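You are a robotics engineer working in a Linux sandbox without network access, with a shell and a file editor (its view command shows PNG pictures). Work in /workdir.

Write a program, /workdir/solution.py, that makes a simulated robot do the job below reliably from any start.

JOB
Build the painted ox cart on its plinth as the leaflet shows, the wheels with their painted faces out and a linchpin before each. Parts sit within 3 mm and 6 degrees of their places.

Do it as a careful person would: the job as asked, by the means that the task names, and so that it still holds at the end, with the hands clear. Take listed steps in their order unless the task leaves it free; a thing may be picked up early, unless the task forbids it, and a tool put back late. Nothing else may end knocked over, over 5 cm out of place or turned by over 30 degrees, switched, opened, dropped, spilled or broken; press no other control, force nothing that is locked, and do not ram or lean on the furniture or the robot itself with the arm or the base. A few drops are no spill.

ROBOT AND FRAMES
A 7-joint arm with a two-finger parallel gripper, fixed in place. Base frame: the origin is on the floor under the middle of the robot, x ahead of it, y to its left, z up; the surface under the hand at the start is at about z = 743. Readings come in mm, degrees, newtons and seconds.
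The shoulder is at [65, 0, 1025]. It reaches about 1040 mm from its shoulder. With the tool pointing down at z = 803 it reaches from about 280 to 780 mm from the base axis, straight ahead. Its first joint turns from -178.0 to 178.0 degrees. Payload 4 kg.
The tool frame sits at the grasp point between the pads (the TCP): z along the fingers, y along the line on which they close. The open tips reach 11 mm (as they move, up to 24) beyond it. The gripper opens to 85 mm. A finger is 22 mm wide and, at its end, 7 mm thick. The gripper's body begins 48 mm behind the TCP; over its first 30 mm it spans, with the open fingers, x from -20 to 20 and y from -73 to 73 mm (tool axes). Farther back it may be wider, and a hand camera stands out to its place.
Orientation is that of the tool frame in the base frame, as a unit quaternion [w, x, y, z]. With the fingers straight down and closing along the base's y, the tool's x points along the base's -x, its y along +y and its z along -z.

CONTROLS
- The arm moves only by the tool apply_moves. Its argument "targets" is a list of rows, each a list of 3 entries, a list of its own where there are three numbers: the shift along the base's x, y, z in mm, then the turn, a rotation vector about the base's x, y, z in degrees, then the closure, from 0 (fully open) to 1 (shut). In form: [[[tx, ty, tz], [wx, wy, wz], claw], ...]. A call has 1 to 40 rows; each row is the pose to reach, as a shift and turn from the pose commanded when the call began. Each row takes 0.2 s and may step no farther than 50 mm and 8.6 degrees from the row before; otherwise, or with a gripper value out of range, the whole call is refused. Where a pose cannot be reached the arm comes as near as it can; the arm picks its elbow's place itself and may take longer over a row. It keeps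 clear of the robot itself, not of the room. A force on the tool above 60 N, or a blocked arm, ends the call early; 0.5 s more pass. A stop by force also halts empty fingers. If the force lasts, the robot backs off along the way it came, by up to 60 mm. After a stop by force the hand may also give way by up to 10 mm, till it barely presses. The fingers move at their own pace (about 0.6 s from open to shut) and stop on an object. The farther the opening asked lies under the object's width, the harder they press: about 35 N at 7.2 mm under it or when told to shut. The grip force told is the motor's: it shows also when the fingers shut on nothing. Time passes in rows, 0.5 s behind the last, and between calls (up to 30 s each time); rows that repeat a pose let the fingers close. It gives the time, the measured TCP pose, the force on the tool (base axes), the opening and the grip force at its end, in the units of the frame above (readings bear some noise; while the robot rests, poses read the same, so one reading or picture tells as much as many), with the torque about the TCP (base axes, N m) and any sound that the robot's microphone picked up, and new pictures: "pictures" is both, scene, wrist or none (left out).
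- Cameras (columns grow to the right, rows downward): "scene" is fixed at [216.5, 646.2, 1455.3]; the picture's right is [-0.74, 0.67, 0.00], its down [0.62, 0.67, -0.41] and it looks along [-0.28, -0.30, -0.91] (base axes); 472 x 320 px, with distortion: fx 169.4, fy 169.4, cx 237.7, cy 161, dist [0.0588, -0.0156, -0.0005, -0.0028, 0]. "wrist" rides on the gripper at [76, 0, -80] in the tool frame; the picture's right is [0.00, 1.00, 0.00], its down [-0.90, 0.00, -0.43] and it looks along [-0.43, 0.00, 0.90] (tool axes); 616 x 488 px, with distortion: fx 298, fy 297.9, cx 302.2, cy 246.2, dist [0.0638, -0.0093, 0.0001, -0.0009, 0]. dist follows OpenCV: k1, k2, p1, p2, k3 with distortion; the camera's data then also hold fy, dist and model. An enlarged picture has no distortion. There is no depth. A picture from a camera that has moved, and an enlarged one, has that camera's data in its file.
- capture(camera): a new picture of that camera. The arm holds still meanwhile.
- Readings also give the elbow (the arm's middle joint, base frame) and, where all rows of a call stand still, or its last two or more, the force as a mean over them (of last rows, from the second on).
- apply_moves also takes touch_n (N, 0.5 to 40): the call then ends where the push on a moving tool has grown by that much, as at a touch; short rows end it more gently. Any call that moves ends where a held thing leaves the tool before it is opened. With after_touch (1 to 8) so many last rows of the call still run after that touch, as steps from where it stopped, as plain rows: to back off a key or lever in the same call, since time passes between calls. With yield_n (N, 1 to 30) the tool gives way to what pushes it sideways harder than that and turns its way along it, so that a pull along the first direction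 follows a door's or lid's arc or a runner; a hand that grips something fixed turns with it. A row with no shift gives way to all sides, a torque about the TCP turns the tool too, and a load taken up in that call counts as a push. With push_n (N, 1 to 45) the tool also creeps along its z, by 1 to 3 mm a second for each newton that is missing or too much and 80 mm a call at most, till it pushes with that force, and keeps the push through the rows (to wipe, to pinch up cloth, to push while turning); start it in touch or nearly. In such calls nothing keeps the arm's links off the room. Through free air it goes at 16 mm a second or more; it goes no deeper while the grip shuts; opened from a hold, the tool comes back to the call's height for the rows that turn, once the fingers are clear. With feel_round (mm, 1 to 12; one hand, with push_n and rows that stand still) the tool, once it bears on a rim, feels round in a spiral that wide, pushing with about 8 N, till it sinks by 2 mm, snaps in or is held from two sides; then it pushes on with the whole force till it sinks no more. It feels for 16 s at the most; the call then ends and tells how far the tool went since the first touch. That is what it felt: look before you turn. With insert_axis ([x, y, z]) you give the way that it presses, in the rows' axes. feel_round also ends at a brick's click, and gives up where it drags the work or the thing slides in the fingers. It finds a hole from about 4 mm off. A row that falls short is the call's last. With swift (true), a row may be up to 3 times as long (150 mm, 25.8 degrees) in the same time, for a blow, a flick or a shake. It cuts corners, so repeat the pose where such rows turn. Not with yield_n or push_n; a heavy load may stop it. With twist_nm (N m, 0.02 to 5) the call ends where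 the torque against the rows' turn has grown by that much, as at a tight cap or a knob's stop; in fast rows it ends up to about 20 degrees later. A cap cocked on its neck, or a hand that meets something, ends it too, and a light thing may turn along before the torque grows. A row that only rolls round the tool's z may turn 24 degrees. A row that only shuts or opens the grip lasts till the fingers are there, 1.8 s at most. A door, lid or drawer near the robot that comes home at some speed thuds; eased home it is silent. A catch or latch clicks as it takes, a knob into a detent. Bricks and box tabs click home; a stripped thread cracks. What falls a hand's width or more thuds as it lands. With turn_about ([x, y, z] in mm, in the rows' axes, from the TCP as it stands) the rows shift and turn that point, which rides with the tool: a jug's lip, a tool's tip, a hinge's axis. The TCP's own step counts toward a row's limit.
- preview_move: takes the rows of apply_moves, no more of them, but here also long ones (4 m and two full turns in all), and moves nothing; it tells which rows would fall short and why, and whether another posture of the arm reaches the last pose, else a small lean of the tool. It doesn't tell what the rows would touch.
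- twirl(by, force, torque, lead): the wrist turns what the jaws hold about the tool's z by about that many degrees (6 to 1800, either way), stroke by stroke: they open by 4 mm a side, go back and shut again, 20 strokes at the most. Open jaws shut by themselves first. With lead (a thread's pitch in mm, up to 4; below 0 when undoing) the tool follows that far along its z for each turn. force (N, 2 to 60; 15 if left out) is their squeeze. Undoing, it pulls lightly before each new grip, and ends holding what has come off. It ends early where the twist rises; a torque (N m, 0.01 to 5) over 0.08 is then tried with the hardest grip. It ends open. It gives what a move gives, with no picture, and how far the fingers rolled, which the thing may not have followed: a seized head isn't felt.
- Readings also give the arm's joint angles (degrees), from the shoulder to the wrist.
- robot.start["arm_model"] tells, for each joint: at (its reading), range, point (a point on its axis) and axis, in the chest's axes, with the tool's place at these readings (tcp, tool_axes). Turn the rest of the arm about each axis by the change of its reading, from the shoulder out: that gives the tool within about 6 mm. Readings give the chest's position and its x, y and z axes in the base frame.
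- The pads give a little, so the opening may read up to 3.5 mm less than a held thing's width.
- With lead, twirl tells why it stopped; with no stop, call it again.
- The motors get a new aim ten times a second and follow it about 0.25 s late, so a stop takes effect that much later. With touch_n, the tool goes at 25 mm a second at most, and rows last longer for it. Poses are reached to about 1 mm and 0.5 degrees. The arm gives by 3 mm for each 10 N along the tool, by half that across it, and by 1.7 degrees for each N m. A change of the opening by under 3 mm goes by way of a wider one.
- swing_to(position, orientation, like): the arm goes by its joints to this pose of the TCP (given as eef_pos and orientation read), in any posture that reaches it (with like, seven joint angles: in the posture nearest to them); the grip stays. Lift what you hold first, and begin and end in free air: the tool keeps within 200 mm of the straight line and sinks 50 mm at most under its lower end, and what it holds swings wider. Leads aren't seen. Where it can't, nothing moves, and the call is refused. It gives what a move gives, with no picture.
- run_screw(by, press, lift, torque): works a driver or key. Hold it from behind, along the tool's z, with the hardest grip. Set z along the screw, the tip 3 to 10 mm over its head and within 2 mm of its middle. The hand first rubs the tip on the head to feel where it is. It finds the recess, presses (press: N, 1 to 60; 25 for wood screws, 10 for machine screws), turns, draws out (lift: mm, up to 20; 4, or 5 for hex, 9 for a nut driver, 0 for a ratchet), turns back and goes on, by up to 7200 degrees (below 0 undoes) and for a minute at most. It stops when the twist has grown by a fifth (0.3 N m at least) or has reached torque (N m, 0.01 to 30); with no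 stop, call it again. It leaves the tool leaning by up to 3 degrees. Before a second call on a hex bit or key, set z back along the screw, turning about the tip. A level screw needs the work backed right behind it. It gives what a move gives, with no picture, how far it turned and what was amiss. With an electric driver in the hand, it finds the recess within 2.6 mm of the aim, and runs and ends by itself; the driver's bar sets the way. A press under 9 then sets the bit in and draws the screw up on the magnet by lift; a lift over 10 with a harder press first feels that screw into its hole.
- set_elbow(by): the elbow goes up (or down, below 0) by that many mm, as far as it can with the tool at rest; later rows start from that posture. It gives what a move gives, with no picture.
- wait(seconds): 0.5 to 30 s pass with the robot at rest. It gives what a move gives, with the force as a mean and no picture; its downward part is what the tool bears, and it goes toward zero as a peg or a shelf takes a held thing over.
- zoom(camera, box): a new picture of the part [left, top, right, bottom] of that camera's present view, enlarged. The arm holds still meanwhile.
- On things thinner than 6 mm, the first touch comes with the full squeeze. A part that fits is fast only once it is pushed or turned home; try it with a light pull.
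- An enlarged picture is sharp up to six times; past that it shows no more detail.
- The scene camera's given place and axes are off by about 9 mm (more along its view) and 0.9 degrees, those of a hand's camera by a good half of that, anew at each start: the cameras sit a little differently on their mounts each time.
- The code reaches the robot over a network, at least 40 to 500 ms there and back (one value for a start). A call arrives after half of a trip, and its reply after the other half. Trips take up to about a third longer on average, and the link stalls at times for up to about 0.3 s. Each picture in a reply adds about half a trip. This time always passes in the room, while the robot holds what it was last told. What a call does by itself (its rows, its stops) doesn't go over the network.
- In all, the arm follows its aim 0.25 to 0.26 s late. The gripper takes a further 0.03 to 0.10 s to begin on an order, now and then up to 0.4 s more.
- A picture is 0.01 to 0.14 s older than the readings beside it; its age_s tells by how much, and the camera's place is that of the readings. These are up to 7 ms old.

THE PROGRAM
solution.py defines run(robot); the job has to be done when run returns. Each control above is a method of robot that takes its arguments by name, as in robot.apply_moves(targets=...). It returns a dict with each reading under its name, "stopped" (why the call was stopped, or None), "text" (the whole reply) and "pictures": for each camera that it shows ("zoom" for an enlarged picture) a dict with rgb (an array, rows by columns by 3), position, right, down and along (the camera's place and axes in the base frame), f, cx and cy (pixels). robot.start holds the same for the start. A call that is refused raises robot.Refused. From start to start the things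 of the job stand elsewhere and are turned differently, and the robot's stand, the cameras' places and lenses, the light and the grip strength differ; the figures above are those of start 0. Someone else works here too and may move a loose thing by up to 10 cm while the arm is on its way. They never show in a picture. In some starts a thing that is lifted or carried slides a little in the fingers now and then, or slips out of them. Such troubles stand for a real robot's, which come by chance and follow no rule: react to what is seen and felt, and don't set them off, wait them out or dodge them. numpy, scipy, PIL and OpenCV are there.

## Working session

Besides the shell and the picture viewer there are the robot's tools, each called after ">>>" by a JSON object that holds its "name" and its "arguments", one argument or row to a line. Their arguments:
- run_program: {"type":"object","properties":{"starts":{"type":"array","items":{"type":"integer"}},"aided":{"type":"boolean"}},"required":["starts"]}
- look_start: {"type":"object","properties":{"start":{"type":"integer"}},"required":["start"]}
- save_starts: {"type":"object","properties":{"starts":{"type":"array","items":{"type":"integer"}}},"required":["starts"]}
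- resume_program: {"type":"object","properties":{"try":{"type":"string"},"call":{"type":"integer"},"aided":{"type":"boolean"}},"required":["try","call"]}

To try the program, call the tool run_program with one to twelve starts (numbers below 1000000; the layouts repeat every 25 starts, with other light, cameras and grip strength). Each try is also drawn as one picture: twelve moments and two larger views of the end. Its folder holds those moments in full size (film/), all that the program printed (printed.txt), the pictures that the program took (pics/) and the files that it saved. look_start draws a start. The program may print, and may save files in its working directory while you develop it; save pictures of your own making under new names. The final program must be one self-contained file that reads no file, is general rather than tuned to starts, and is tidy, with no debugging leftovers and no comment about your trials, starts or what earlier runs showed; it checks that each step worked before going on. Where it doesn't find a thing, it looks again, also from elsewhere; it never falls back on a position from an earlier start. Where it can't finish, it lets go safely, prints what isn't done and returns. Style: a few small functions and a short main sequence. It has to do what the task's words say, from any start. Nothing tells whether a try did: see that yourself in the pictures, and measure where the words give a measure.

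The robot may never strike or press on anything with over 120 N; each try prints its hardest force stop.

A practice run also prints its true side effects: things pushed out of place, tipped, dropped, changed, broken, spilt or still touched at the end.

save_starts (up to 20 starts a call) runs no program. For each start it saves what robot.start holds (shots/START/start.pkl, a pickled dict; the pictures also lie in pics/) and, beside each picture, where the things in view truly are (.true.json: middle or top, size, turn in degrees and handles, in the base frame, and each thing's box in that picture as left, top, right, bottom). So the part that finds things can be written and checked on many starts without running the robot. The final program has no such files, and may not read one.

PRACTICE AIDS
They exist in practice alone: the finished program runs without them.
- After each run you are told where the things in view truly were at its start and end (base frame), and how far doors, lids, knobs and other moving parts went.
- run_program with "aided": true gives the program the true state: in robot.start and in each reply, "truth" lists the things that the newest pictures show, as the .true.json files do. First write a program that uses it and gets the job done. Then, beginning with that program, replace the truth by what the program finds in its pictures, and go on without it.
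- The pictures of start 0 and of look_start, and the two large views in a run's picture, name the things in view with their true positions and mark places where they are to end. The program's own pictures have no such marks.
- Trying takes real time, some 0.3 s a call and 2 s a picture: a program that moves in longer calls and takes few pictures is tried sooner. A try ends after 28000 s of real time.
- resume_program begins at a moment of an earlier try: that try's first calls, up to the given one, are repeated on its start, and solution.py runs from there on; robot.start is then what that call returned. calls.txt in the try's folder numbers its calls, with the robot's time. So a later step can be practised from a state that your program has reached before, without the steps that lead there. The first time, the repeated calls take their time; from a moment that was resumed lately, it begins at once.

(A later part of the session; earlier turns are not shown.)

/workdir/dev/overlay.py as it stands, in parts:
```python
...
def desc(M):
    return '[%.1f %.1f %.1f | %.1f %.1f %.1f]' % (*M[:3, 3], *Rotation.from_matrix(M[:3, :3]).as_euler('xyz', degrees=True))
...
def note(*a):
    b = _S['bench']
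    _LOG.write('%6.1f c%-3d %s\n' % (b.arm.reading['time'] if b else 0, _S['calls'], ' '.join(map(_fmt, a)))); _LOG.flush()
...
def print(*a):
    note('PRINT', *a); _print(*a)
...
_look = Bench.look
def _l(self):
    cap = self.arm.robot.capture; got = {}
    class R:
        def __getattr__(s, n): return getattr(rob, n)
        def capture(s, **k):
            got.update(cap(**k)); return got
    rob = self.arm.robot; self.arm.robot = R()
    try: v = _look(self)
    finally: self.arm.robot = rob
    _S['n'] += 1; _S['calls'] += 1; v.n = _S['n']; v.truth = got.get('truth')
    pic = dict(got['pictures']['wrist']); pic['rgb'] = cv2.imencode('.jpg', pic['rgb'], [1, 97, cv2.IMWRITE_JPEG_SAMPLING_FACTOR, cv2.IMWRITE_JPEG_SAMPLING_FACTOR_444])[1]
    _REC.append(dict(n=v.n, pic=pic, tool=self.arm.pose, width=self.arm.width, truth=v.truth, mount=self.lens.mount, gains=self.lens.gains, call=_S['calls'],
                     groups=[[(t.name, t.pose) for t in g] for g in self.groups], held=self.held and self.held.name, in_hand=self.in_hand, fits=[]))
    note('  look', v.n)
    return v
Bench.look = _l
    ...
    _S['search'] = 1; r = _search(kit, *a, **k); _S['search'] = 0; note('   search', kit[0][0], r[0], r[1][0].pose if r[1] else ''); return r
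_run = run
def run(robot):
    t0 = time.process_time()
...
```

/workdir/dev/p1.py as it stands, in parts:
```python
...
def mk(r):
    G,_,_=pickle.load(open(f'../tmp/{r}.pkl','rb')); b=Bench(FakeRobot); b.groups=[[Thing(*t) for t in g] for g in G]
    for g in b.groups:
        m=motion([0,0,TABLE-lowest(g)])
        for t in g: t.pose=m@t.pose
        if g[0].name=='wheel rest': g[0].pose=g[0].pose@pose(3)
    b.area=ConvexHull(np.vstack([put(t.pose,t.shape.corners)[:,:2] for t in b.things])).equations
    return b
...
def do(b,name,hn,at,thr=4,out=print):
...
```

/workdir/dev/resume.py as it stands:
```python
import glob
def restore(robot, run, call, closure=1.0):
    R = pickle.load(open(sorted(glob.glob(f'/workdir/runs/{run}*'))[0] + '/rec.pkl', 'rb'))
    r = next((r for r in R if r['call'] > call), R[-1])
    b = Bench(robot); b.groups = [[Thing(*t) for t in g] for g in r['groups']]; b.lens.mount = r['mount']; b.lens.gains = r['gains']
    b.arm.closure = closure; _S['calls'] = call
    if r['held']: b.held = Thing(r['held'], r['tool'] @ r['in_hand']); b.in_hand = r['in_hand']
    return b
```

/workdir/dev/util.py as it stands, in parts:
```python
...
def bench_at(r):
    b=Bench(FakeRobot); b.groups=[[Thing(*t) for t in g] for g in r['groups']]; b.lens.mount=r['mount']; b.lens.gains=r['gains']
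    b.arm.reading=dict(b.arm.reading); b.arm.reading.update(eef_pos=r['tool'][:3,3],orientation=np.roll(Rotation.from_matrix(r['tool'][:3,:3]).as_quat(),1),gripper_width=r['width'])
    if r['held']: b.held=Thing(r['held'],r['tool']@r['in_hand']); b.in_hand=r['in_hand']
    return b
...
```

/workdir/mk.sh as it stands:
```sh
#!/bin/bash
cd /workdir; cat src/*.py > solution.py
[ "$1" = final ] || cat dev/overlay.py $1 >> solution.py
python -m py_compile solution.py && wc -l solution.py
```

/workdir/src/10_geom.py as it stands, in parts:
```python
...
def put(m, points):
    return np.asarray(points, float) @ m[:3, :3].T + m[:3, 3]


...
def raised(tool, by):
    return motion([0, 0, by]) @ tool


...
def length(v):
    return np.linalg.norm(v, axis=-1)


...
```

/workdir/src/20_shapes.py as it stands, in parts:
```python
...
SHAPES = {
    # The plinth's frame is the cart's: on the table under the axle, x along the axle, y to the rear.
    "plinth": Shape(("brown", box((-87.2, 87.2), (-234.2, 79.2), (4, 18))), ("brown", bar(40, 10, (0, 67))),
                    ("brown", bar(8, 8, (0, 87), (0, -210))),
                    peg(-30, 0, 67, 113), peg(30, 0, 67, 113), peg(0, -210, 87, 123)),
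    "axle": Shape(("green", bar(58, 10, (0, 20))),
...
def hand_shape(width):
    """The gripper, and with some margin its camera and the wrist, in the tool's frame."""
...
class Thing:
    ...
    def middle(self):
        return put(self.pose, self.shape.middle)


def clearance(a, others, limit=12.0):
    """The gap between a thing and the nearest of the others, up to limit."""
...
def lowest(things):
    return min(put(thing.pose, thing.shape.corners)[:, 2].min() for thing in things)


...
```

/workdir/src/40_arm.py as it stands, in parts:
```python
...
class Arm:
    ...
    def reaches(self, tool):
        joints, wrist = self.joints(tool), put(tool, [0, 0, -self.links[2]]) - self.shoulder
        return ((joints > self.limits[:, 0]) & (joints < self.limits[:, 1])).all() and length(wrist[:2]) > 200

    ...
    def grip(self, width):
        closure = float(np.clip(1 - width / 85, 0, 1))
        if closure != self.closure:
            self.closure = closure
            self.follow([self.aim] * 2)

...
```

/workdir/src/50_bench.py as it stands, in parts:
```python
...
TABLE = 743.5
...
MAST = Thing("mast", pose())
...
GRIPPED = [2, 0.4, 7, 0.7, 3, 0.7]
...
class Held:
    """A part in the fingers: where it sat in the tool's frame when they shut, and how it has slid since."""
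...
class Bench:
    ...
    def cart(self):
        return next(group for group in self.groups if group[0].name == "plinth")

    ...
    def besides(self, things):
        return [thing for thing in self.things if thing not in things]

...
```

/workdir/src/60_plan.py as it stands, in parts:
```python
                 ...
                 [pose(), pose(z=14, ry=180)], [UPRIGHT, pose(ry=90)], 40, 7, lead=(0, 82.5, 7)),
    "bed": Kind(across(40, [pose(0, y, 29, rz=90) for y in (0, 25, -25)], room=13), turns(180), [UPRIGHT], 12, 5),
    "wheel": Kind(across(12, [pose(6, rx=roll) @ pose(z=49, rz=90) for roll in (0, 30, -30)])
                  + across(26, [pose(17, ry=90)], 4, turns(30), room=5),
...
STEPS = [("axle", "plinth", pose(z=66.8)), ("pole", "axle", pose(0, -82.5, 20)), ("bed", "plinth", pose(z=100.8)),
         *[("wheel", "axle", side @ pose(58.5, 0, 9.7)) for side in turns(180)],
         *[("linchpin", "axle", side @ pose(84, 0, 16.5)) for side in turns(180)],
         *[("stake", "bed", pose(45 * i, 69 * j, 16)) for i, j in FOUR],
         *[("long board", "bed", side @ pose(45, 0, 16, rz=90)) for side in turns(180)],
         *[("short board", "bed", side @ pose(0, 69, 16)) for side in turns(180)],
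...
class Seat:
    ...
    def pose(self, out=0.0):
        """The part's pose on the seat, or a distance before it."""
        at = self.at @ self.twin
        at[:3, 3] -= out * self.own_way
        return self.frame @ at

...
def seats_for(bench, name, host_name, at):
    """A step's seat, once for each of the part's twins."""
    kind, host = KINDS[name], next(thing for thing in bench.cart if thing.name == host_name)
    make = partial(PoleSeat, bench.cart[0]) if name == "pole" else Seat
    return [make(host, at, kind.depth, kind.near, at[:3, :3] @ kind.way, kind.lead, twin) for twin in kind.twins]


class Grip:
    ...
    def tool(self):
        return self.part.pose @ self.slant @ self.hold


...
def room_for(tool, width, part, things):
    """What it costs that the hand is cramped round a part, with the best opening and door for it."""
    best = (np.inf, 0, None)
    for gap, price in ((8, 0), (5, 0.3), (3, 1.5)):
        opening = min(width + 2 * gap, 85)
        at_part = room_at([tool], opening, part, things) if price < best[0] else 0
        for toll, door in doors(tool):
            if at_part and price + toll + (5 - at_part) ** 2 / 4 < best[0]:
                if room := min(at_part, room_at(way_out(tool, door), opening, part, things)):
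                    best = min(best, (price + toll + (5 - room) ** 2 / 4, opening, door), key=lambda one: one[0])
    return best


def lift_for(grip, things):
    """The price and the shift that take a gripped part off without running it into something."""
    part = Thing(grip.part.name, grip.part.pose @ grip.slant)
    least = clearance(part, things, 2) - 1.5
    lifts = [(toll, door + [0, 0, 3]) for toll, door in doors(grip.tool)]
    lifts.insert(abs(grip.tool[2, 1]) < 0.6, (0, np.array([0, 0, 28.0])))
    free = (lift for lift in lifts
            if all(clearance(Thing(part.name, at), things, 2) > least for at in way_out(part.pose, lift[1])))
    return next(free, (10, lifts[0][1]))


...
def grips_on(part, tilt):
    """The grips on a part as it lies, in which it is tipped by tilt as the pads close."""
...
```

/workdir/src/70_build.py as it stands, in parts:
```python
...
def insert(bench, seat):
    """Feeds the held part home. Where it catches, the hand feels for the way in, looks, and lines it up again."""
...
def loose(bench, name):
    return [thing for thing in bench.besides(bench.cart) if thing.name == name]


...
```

```bash
cd /workdir && python - <<'E'
p='/workdir/src/60_plan.py'; s=open(p).read()
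s=s.replace("lifts.insert(abs(grip.tool[2, 1]) < 0.6, (0,","lifts.insert(int(abs(grip.tool[2, 1]) < 0.6), (0,")
open(p,'w').write(s)
p='/workdir/dev/overlay.py'; s=open(p).read()
s=s.replace('''held=self.held and self.held.name, in_hand=self.in_hand, fits=[]))''','''held=self.held and self.held.part.name, in_hand=self.held and self.held.at, anchor=self.held and self.held.anchor, fits=[], doubted=[t.name for t in self.doubted]))''')
s=s.replace('''    note('  look', v.n)
''','''    note('  look', v.n, list(got) if v.n == 1 else '')
''')
s=s.replace('''    try: v = _look(self)
    finally: self.arm.robot = rob
    _S['n'] += 1; _S['calls'] += 1;''','''    try: v = _look(self)
    finally: self.arm.robot = rob; _S['calls'] += 1
    _S['n'] += 1;''')
s=s.replace('''_run = run
''','''TN = {'yoke': 'ox yoke', 'stake': 'grooved stake', 'long board': 'long cart board', 'short board': 'short cart board', 'wheel': 'cart wheel', 'axle': 'cart axle', 'pole': 'cart pole', 'linchpin': 'linchpin', 'bed': 'cart bed'}
def terr(v, thing):
    t = getattr(v, 'truth', None)
    if not t: return ''
    c = [x for x in (t['things'] if isinstance(t, dict) else t) if x['name'] == TN.get(thing.name)]
    if not c: return 'T?'
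    x = min(c, key=lambda x: length(thing.middle - x['centre'])); return 'Terr %s tilt %d' % ((thing.middle - x['centre']).round(1), x['tilt'])
_locate = locate
def locate(name, views, *a):
    _S['search'] = 1; t0 = time.process_time(); r = _locate(name, views, *a); _S['search'] = 0
    _REC[views[-1].n - 1]['fits'].append(([(name, r[1])], r[0]))
    note('locate', name, [v.n for v in views], r[0], r[1], terr(views[-1], Thing(name, r[1])), 't%.0f' % (time.process_time() - t0)); return r
_track = Held.track
def _t(self, view, *a):
    _S['search'] = 1; _track(self, view, *a); _S['search'] = 0
    _REC[view.n - 1]['fits'].append(([(self.part.name, view.riders[1].pose)], 1))
    note('  held', view.n, self.part.name, self.slid.round(1), terr(view, view.riders[1]))
Held.track = _t
_run = run
''')
open(p,'w').write(s)
p='/workdir/dev/resume.py'; s=open(p).read()
a=s.index('    if r[\'held\']: b.held = Thing')
s=s[:a]+'''    if r['held']: b.held = Held(Thing(r['held'], r['tool'] @ r['in_hand']), r['anchor'], round(r['width']), GRIPPED)
    b.area = ConvexHull(np.vstack([put(P, SHAPES[n].corners)[:, :2] for g in next(x for x in R if len(x['groups']) > 8)['groups'] for n, P in g])).equations
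    return b
'''
open(p,'w').write(s)
p='/workdir/dev/util.py'; s=open(p).read()
s=s.replace("if r['held']: b.held=Thing(r['held'],r['tool']@r['in_hand']); b.in_hand=r['in_hand']","if r['held']: b.held=Held(Thing(r['held'],r['tool']@r['in_hand']),r.get('anchor',r['in_hand']),round(r['width']),GRIPPED); b.held.at=r['in_hand']")
open(p,'w').write(s)
E
./mk.sh && cd dev && time python p1.py 2>&1 | cut -c1-170
```

```text
1803 solution.py
/workdir/dev/p1.py:30: UserWarning: Gimbal lock detected. Setting third angle to zero since it is not possible to uniquely determine all angles.
  for st in STEPS: do(b,*st)
010_start0
   wheel 3.4 lean 0 0 w 12 28 28 door [-0.  0. 25.] [-0.  0. 25.] tilt 0 t6  
   linchpin 7.3 lean 40 50 w 12 28 28 door [-0. -0. 25.] [ 0.  0. 25.] tilt 0 t1  
   linchpin 12.4 lean 0 0 w 12 28 28 door [ 0.  0. 25.] [-0.  0. 25.] tilt 0 t9  DETOUR table |  -90.0   90.0    0.0
   linchpin 7.1 lean 39 50 w 12 28 28 door [-0.  0. 25.] [ 0.  0. 25.] tilt 0 t1  
   yoke 31.3 lean 16 0 w 16 32 32 door [-2. -6. 24.] [ 0.  0. 25.] tilt 15 t11  
010_start4
   wheel 3.4 lean 0 0 w 12 28 28 door [-0.  0. 25.] [-0.  0. 25.] tilt 0 t5  
   linchpin 7.8 lean 29 59 w 12 28 28 door [-0. -0. 25.] [-0. -0. 25.] tilt 0 t1  
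   linchpin 16.0 lean 20 70 w 12 22 28 door [-2.  1. 25.] [-0. -0. 25.] tilt 4 t12  
   long board NONE 6.6
   yoke 10.1 lean 8 0 w 16 32 32 door [ 2. -3. 25.] [ 0.  0. 25.] tilt 8 t2  
011_start12
   wheel 3.4 lean 0 0 w 12 28 28 door [-0.  0. 25.] [-0.  0. 25.] tilt 0 t5  
   linchpin 7.3 lean 40 50 w 12 28 28 door [ 0. -0. 25.] [ 0.  0. 25.] tilt 0 t0  
   linchpin 11.9 lean 9 80 w 12 28 28 door [-0.  0. 25.] [ 0.  0. 25.] tilt 0 t7  
   yoke 9.7 lean 8 0 w 16 32 32 door [-2. -3. 25.] [ 0.  0. 25.] tilt 7 t0  
011_start15
   axle 8.3 lean 20 20 w 49 55 55 door [ 0.  0. 25.] [-0.  0. 25.] tilt 0 t1  
   wheel 3.4 lean 0 0 w 12 28 28 door [ 0. -0. 25.] [ 0. -0. 25.] tilt 0 t5  
   wheel 3.4 lean 0 0 w 12 28 28 door [-0.  0. 25.] [-0.  0. 25.] tilt 0 t2 DRAW 10 
   linchpin 7.8 lean 30 59 w 12 28 28 door [-0. -0. 25.] [-0.  0. 25.] tilt 0 t1  
   linchpin 10.7 lean 10 80 w 12 28 28 door [-0.  0. 25.] [ 0.  0. 25.] tilt 0 t4  
011_start17
   bed NONE 1.2
   wheel 3.4 lean 0 0 w 12 28 28 door [-0.  0. 25.] [ 0. -0. 25.] tilt 0 t4  
   wheel 3.4 lean 0 0 w 12 28 28 door [ 0. -0. 25.] [-0.  0. 25.] tilt 0 t2 DRAW 20 
   linchpin 7.3 lean 40 50 w 12 28 28 door [ 0.  0. 25.] [-0. -0. 25.] tilt 0 t1  
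   linchpin 9.4 lean 19 70 w 12 28 28 door [ 0.  0. 25.] [-0. -0. 25.] tilt 0 t1  
   short board 0.3 lean 9 10 w 5 21 21 door [ 0.  0. 25.] [-0. -0. 25.] tilt 0 t0 DRAW 30 
   yoke 3.3 lean 0 0 w 16 32 32 door [ 0. -0. 25.] [ 0.  0. 25.] tilt 0 t1 DRAW 48 
013_start1
   wheel 3.4 lean 0 0 w 12 28 28 door [-0.  0. 25.] [-0.  0. 25.] tilt 0 t5  
   linchpin 7.2 lean 39 50 w 12 28 28 door [-0.  0. 25.] [-0. -0. 25.] tilt 0 t1  
   linchpin NONE 5.3
013_start7
   wheel 3.4 lean 0 0 w 12 28 28 door [ 0. -0. 25.] [ 0. -0. 25.] tilt 0 t5  
   linchpin 7.1 lean 39 50 w 12 28 28 door [ 0.  0. 25.] [-0. -0. 25.] tilt 0 t1  
   linchpin 10.0 lean 20 70 w 12 22 28 door [ 0.  0. 25.] [-0. -0. 25.] tilt 0 t1  
013_start8
   wheel 3.4 lean 0 0 w 12 28 28 door [ 0. -0. 25.] [ 0. -0. 25.] tilt 0 t5  
   linchpin 7.8 lean 39 50 w 12 28 28 door [ 0. -0. 25.] [-0. -0. 25.] tilt 0 t2  
   linchpin 8.5 lean 30 59 w 12 28 28 door [-0. -0. 25.] [-0. -0. 25.] tilt 0 t1  
   short board 0.0 lean 0 0 w 5 21 21 door [ 0.  0. 25.] [ 0.  0. 25.] tilt 0 t0 DRAW 70 
   yoke 34.3 lean 25 20 w 16 32 32 door [-6. -3. 24.] [-0. -0. 25.] tilt 16 t10 DRAW 69 
018_start2
   wheel 3.4 lean 0 0 w 12 28 28 door [ 0. -0. 25.] [ 0. -0. 25.] tilt 0 t4  
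   linchpin 10.1 lean 20 70 w 12 22 28 door [ 0. -0. 25.] [ 0. -0. 25.] tilt 0 t1  
   linchpin 14.0 lean 19 19 w 12 28 28 door [ 0. -0. 25.] [-0.  0. 25.] tilt 0 t4  DETOUR table |  -45.0   90.0    0.0
   linchpin 7.1 lean 39 50 w 12 28 28 door [-0.  0. 25.] [ 0.  0. 25.] tilt 0 t0  
   yoke 4.2 lean 4 0 w 16 32 32 door [-0.  2. 25.] [ 0.  0. 25.] tilt 4 t0  
018_start3
   linchpin 9.1 lean 29 60 w 12 28 28 door [ 0. -0. 25.] [-0. -0. 25.] tilt 0 t1  
   linchpin 9.3 lean 20 70 w 12 28 28 door [-0. -0. 25.] [ 0.  0. 25.] tilt 0 t0  
   short board 0.0 lean 0 0 w 5 21 21 door [ 0.  0. 25.] [ 0.  0. 25.] tilt 0 t0 DRAW 80 
   yoke 15.0 lean 40 39 w 16 32 32 door [-2. -1. 25.] [ 0.  0. 25.] tilt 4 t4 DRAW 80 DETOUR table |    0.0    0.0    0.0
018_start5
   linchpin 9.0 lean 19 70 w 12 28 28 door [ 0. -0. 25.] [-0. -0. 25.] tilt 0 t0  
   linchpin 42.7 lean 10 10 w 38 54 54 door [ 0. -0. 25.] [ 0. -0. 25.] tilt 0 t4  DETOUR table | -135.0   90.0    0.0
   linchpin 7.1 lean 40 50 w 12 28 28 door [-0. -0. 25.] [-0. -0. 25.] tilt 0 t0  
   yoke 2.8 lean 0 0 w 16 32 32 door [-0.  0. 25.] [-0. -0. 25.] tilt 0 t0 DRAW 19 
018_start7
   linchpin 7.1 lean 40 50 w 12 28 28 door [ 0.  0. 25.] [ 0.  0. 25.] tilt 0 t1  
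   linchpin 7.1 lean 40 50 w 12 28 28 door [ 0.  0. 25.] [ 0.  0. 25.] tilt 0 t0  
real	3m15.669s
user	3m23.267s
sys	0m0.663s
```

```bash
cd /workdir && python - <<'E'
p='/workdir/src/60_plan.py'; s=open(p).read()
s=s.replace("pose(z=49, rz=90)","pose(z=51, rz=90)").replace("((8, 0), (5, 0.3), (3, 1.5))","((8, 0), (5, 0.3), (14, 0.6), (22, 1), (3, 1.5))")
s=s.replace("[pose(0, y, 29, rz=90) for y in (0, 25, -25)], room=13)","[pose(0, y, z, rz=90) for z in (29, 38) for y in (0, 25, -25)], room=13)")
open(p,'w').write(s)
E
cd dev && cat > p2.py <<'E'
from p1 import *
b=mk(sys.argv[1]); K=int(sys.argv[2])
for st in STEPS[:K]: do(b,*st,out=lambda *a:None)
name=STEPS[K][0]; seats=seats_for(b,*STEPS[K]); print('seat',desc(seats[0].pose()), 'cart',desc(b.cart[0].pose))
for part in loose(b,name):
    print(desc(part.pose),'r',length(part.middle[:2]-b.arm.shoulder[:2]),[(t.name,round(clearance(part,[t],60))) for t in b.besides([part]) if clearance(part,[t],60)<60])
    from collections import Counter; C=Counter()
    for tilt in range(-20,21,4):
      for g in grips_on(part,tilt):
        if not b.arm.reaches(g.tool) or not b.arm.reaches(raised(g.tool,25)): C[g.width,'reach']+=1; continue
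        p,o,d=room_for(g.tool,g.width,part,b.besides([part]))
        if p==np.inf:
            h=Thing('hand',g.tool,hand_shape(min(g.width+10,85))); C[g.width,'room',min([part,MAST]+b.things,key=lambda t:clearance(h,[t],5)).name if lowest([h])>TABLE else 'table']+=1; continue
        C[g.width,'ok',tilt]+=1
    print(C)
E
python p2.py 013_start1 6; python p2.py 018_start5 6;  python p2.py 010_start4 12; python p2.py 011_start17 2
```

```text
seat   424.8   402.8  826.8 |    0.0    0.0  135.0 cart   484.1   343.4  743.5 |    0.0    0.0  -45.0
  558.4   497.8  749.3 |   36.2   90.0    0.0 r 704.6549213669343 [('yoke', -4)]
Counter({(12, 'reach'): 66, (12, 'ok', 0): 45, (38, 'reach'): 21, (12, 'ok', -4): 18, (12, 'ok', 4): 18, (38, 'room', 'bed'): 7, (38, 'room', 'yoke'): 4, (12, 'room', 'table'): 3, (38, 'room', 'plinth'): 1, (38, 'room', 'table'): 1})
seat   552.4   217.2  826.8 |    0.0    0.0  -44.2 cart   492.1   275.7  743.5 |    0.0    0.0  135.8
  467.3   489.8  749.3 | -148.3   90.0    0.0 r 636.8875941824423 [('plinth', 57), ('yoke', 16)]
Counter({(12, 'room', 'yoke'): 117, (38, 'reach'): 21, (12, 'reach'): 12, (12, 'room', 'table'): 9, (38, 'ok', 0): 9, (12, 'room', 'pole'): 6, (12, 'room', 'short board'): 3, (12, 'room', 'board rack'): 3, (38, 'ok', -4): 1, (38, 'room', 'yoke'): 1, (38, 'room', 'table'): 1, (38, 'ok', 4): 1})
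seat   416.9   480.8  860.3 |    0.0    0.0 -135.1 cart   448.7   448.9  743.5 |    0.0    0.0  -45.1
  286.0   752.5  748.5 |    0.0    0.0  -14.5 r 785.7050232238458 [('board rack', -6)]
Counter({(5, 'reach'): 1456, (5, 'ok', -20): 40, (5, 'ok', 20): 40, (5, 'ok', -16): 35, (5, 'ok', 16): 35, (5, 'ok', -12): 19, (5, 'ok', 12): 19, (5, 'room', 'long board'): 6})
seat   593.9   376.5  844.3 |    0.0    0.0  -43.4 cart   593.9   376.5  743.5 |    0.0    0.0  -43.4
  873.3   187.1  743.5 |    0.0    0.0 -175.0 r 834.6179201924737 [('leaflet', 31)]
Counter({(40, 'reach'): 1968, (40, 'room', 'bed'): 8, (40, 'ok', -20): 2, (40, 'ok', 20): 2})<sys>:0: UserWarning: Gimbal lock detected. Setting third angle to zero since it is not possible to uniquely determine all angles.
<sys>:0: UserWarning: Gimbal lock detected. Setting third angle to zero since it is not possible to uniquely determine all angles.
```

```bash
cd /workdir && ./mk.sh && cd dev && python p1.py 010_start4 011_start17 2>&1 | cut -c1-170
```

```text
1803 solution.py
010_start4
   linchpin 7.8 lean 29 59 w 12 28 28 door [-0. -0. 25.] [-0. -0. 25.] tilt 0 t1  
   linchpin 16.0 lean 20 70 w 12 22 28 door [-2.  1. 25.] [-0. -0. 25.] tilt 4 t15  
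   long board 17.2 lean 11 0 w 5 33 21 door [-1. -5. 24.] [-0.  0. 25.] tilt 12 t4  
011_start17
   bed 47.8 lean 22 10 w 40 56 56 door [-9. -1. 23.] [-0.  0. 25.] tilt 20 t1  
   wheel 0.7 lean 0 0 w 12 28 40 door [ 0. -0. 25.] [-0.  0. 25.] tilt 0 t0 DRAW 20 
   linchpin 7.4 lean 40 50 w 12 28 28 door [ 0.  0. 25.] [-0. -0. 25.] tilt 0 t1  
   linchpin 9.0 lean 19 70 w 12 28 28 door [ 0.  0. 25.] [-0. -0. 25.] tilt 0 t0  
   short board 0.3 lean 9 10 w 5 21 21 door [ 0.  0. 25.] [-0. -0. 25.] tilt 0 t0 DRAW 30 
   yoke 1.3 lean 9 10 w 16 32 60 door [ 0. -0. 25.] [-0. -0. 25.] tilt 0 t0 DRAW 46 
```

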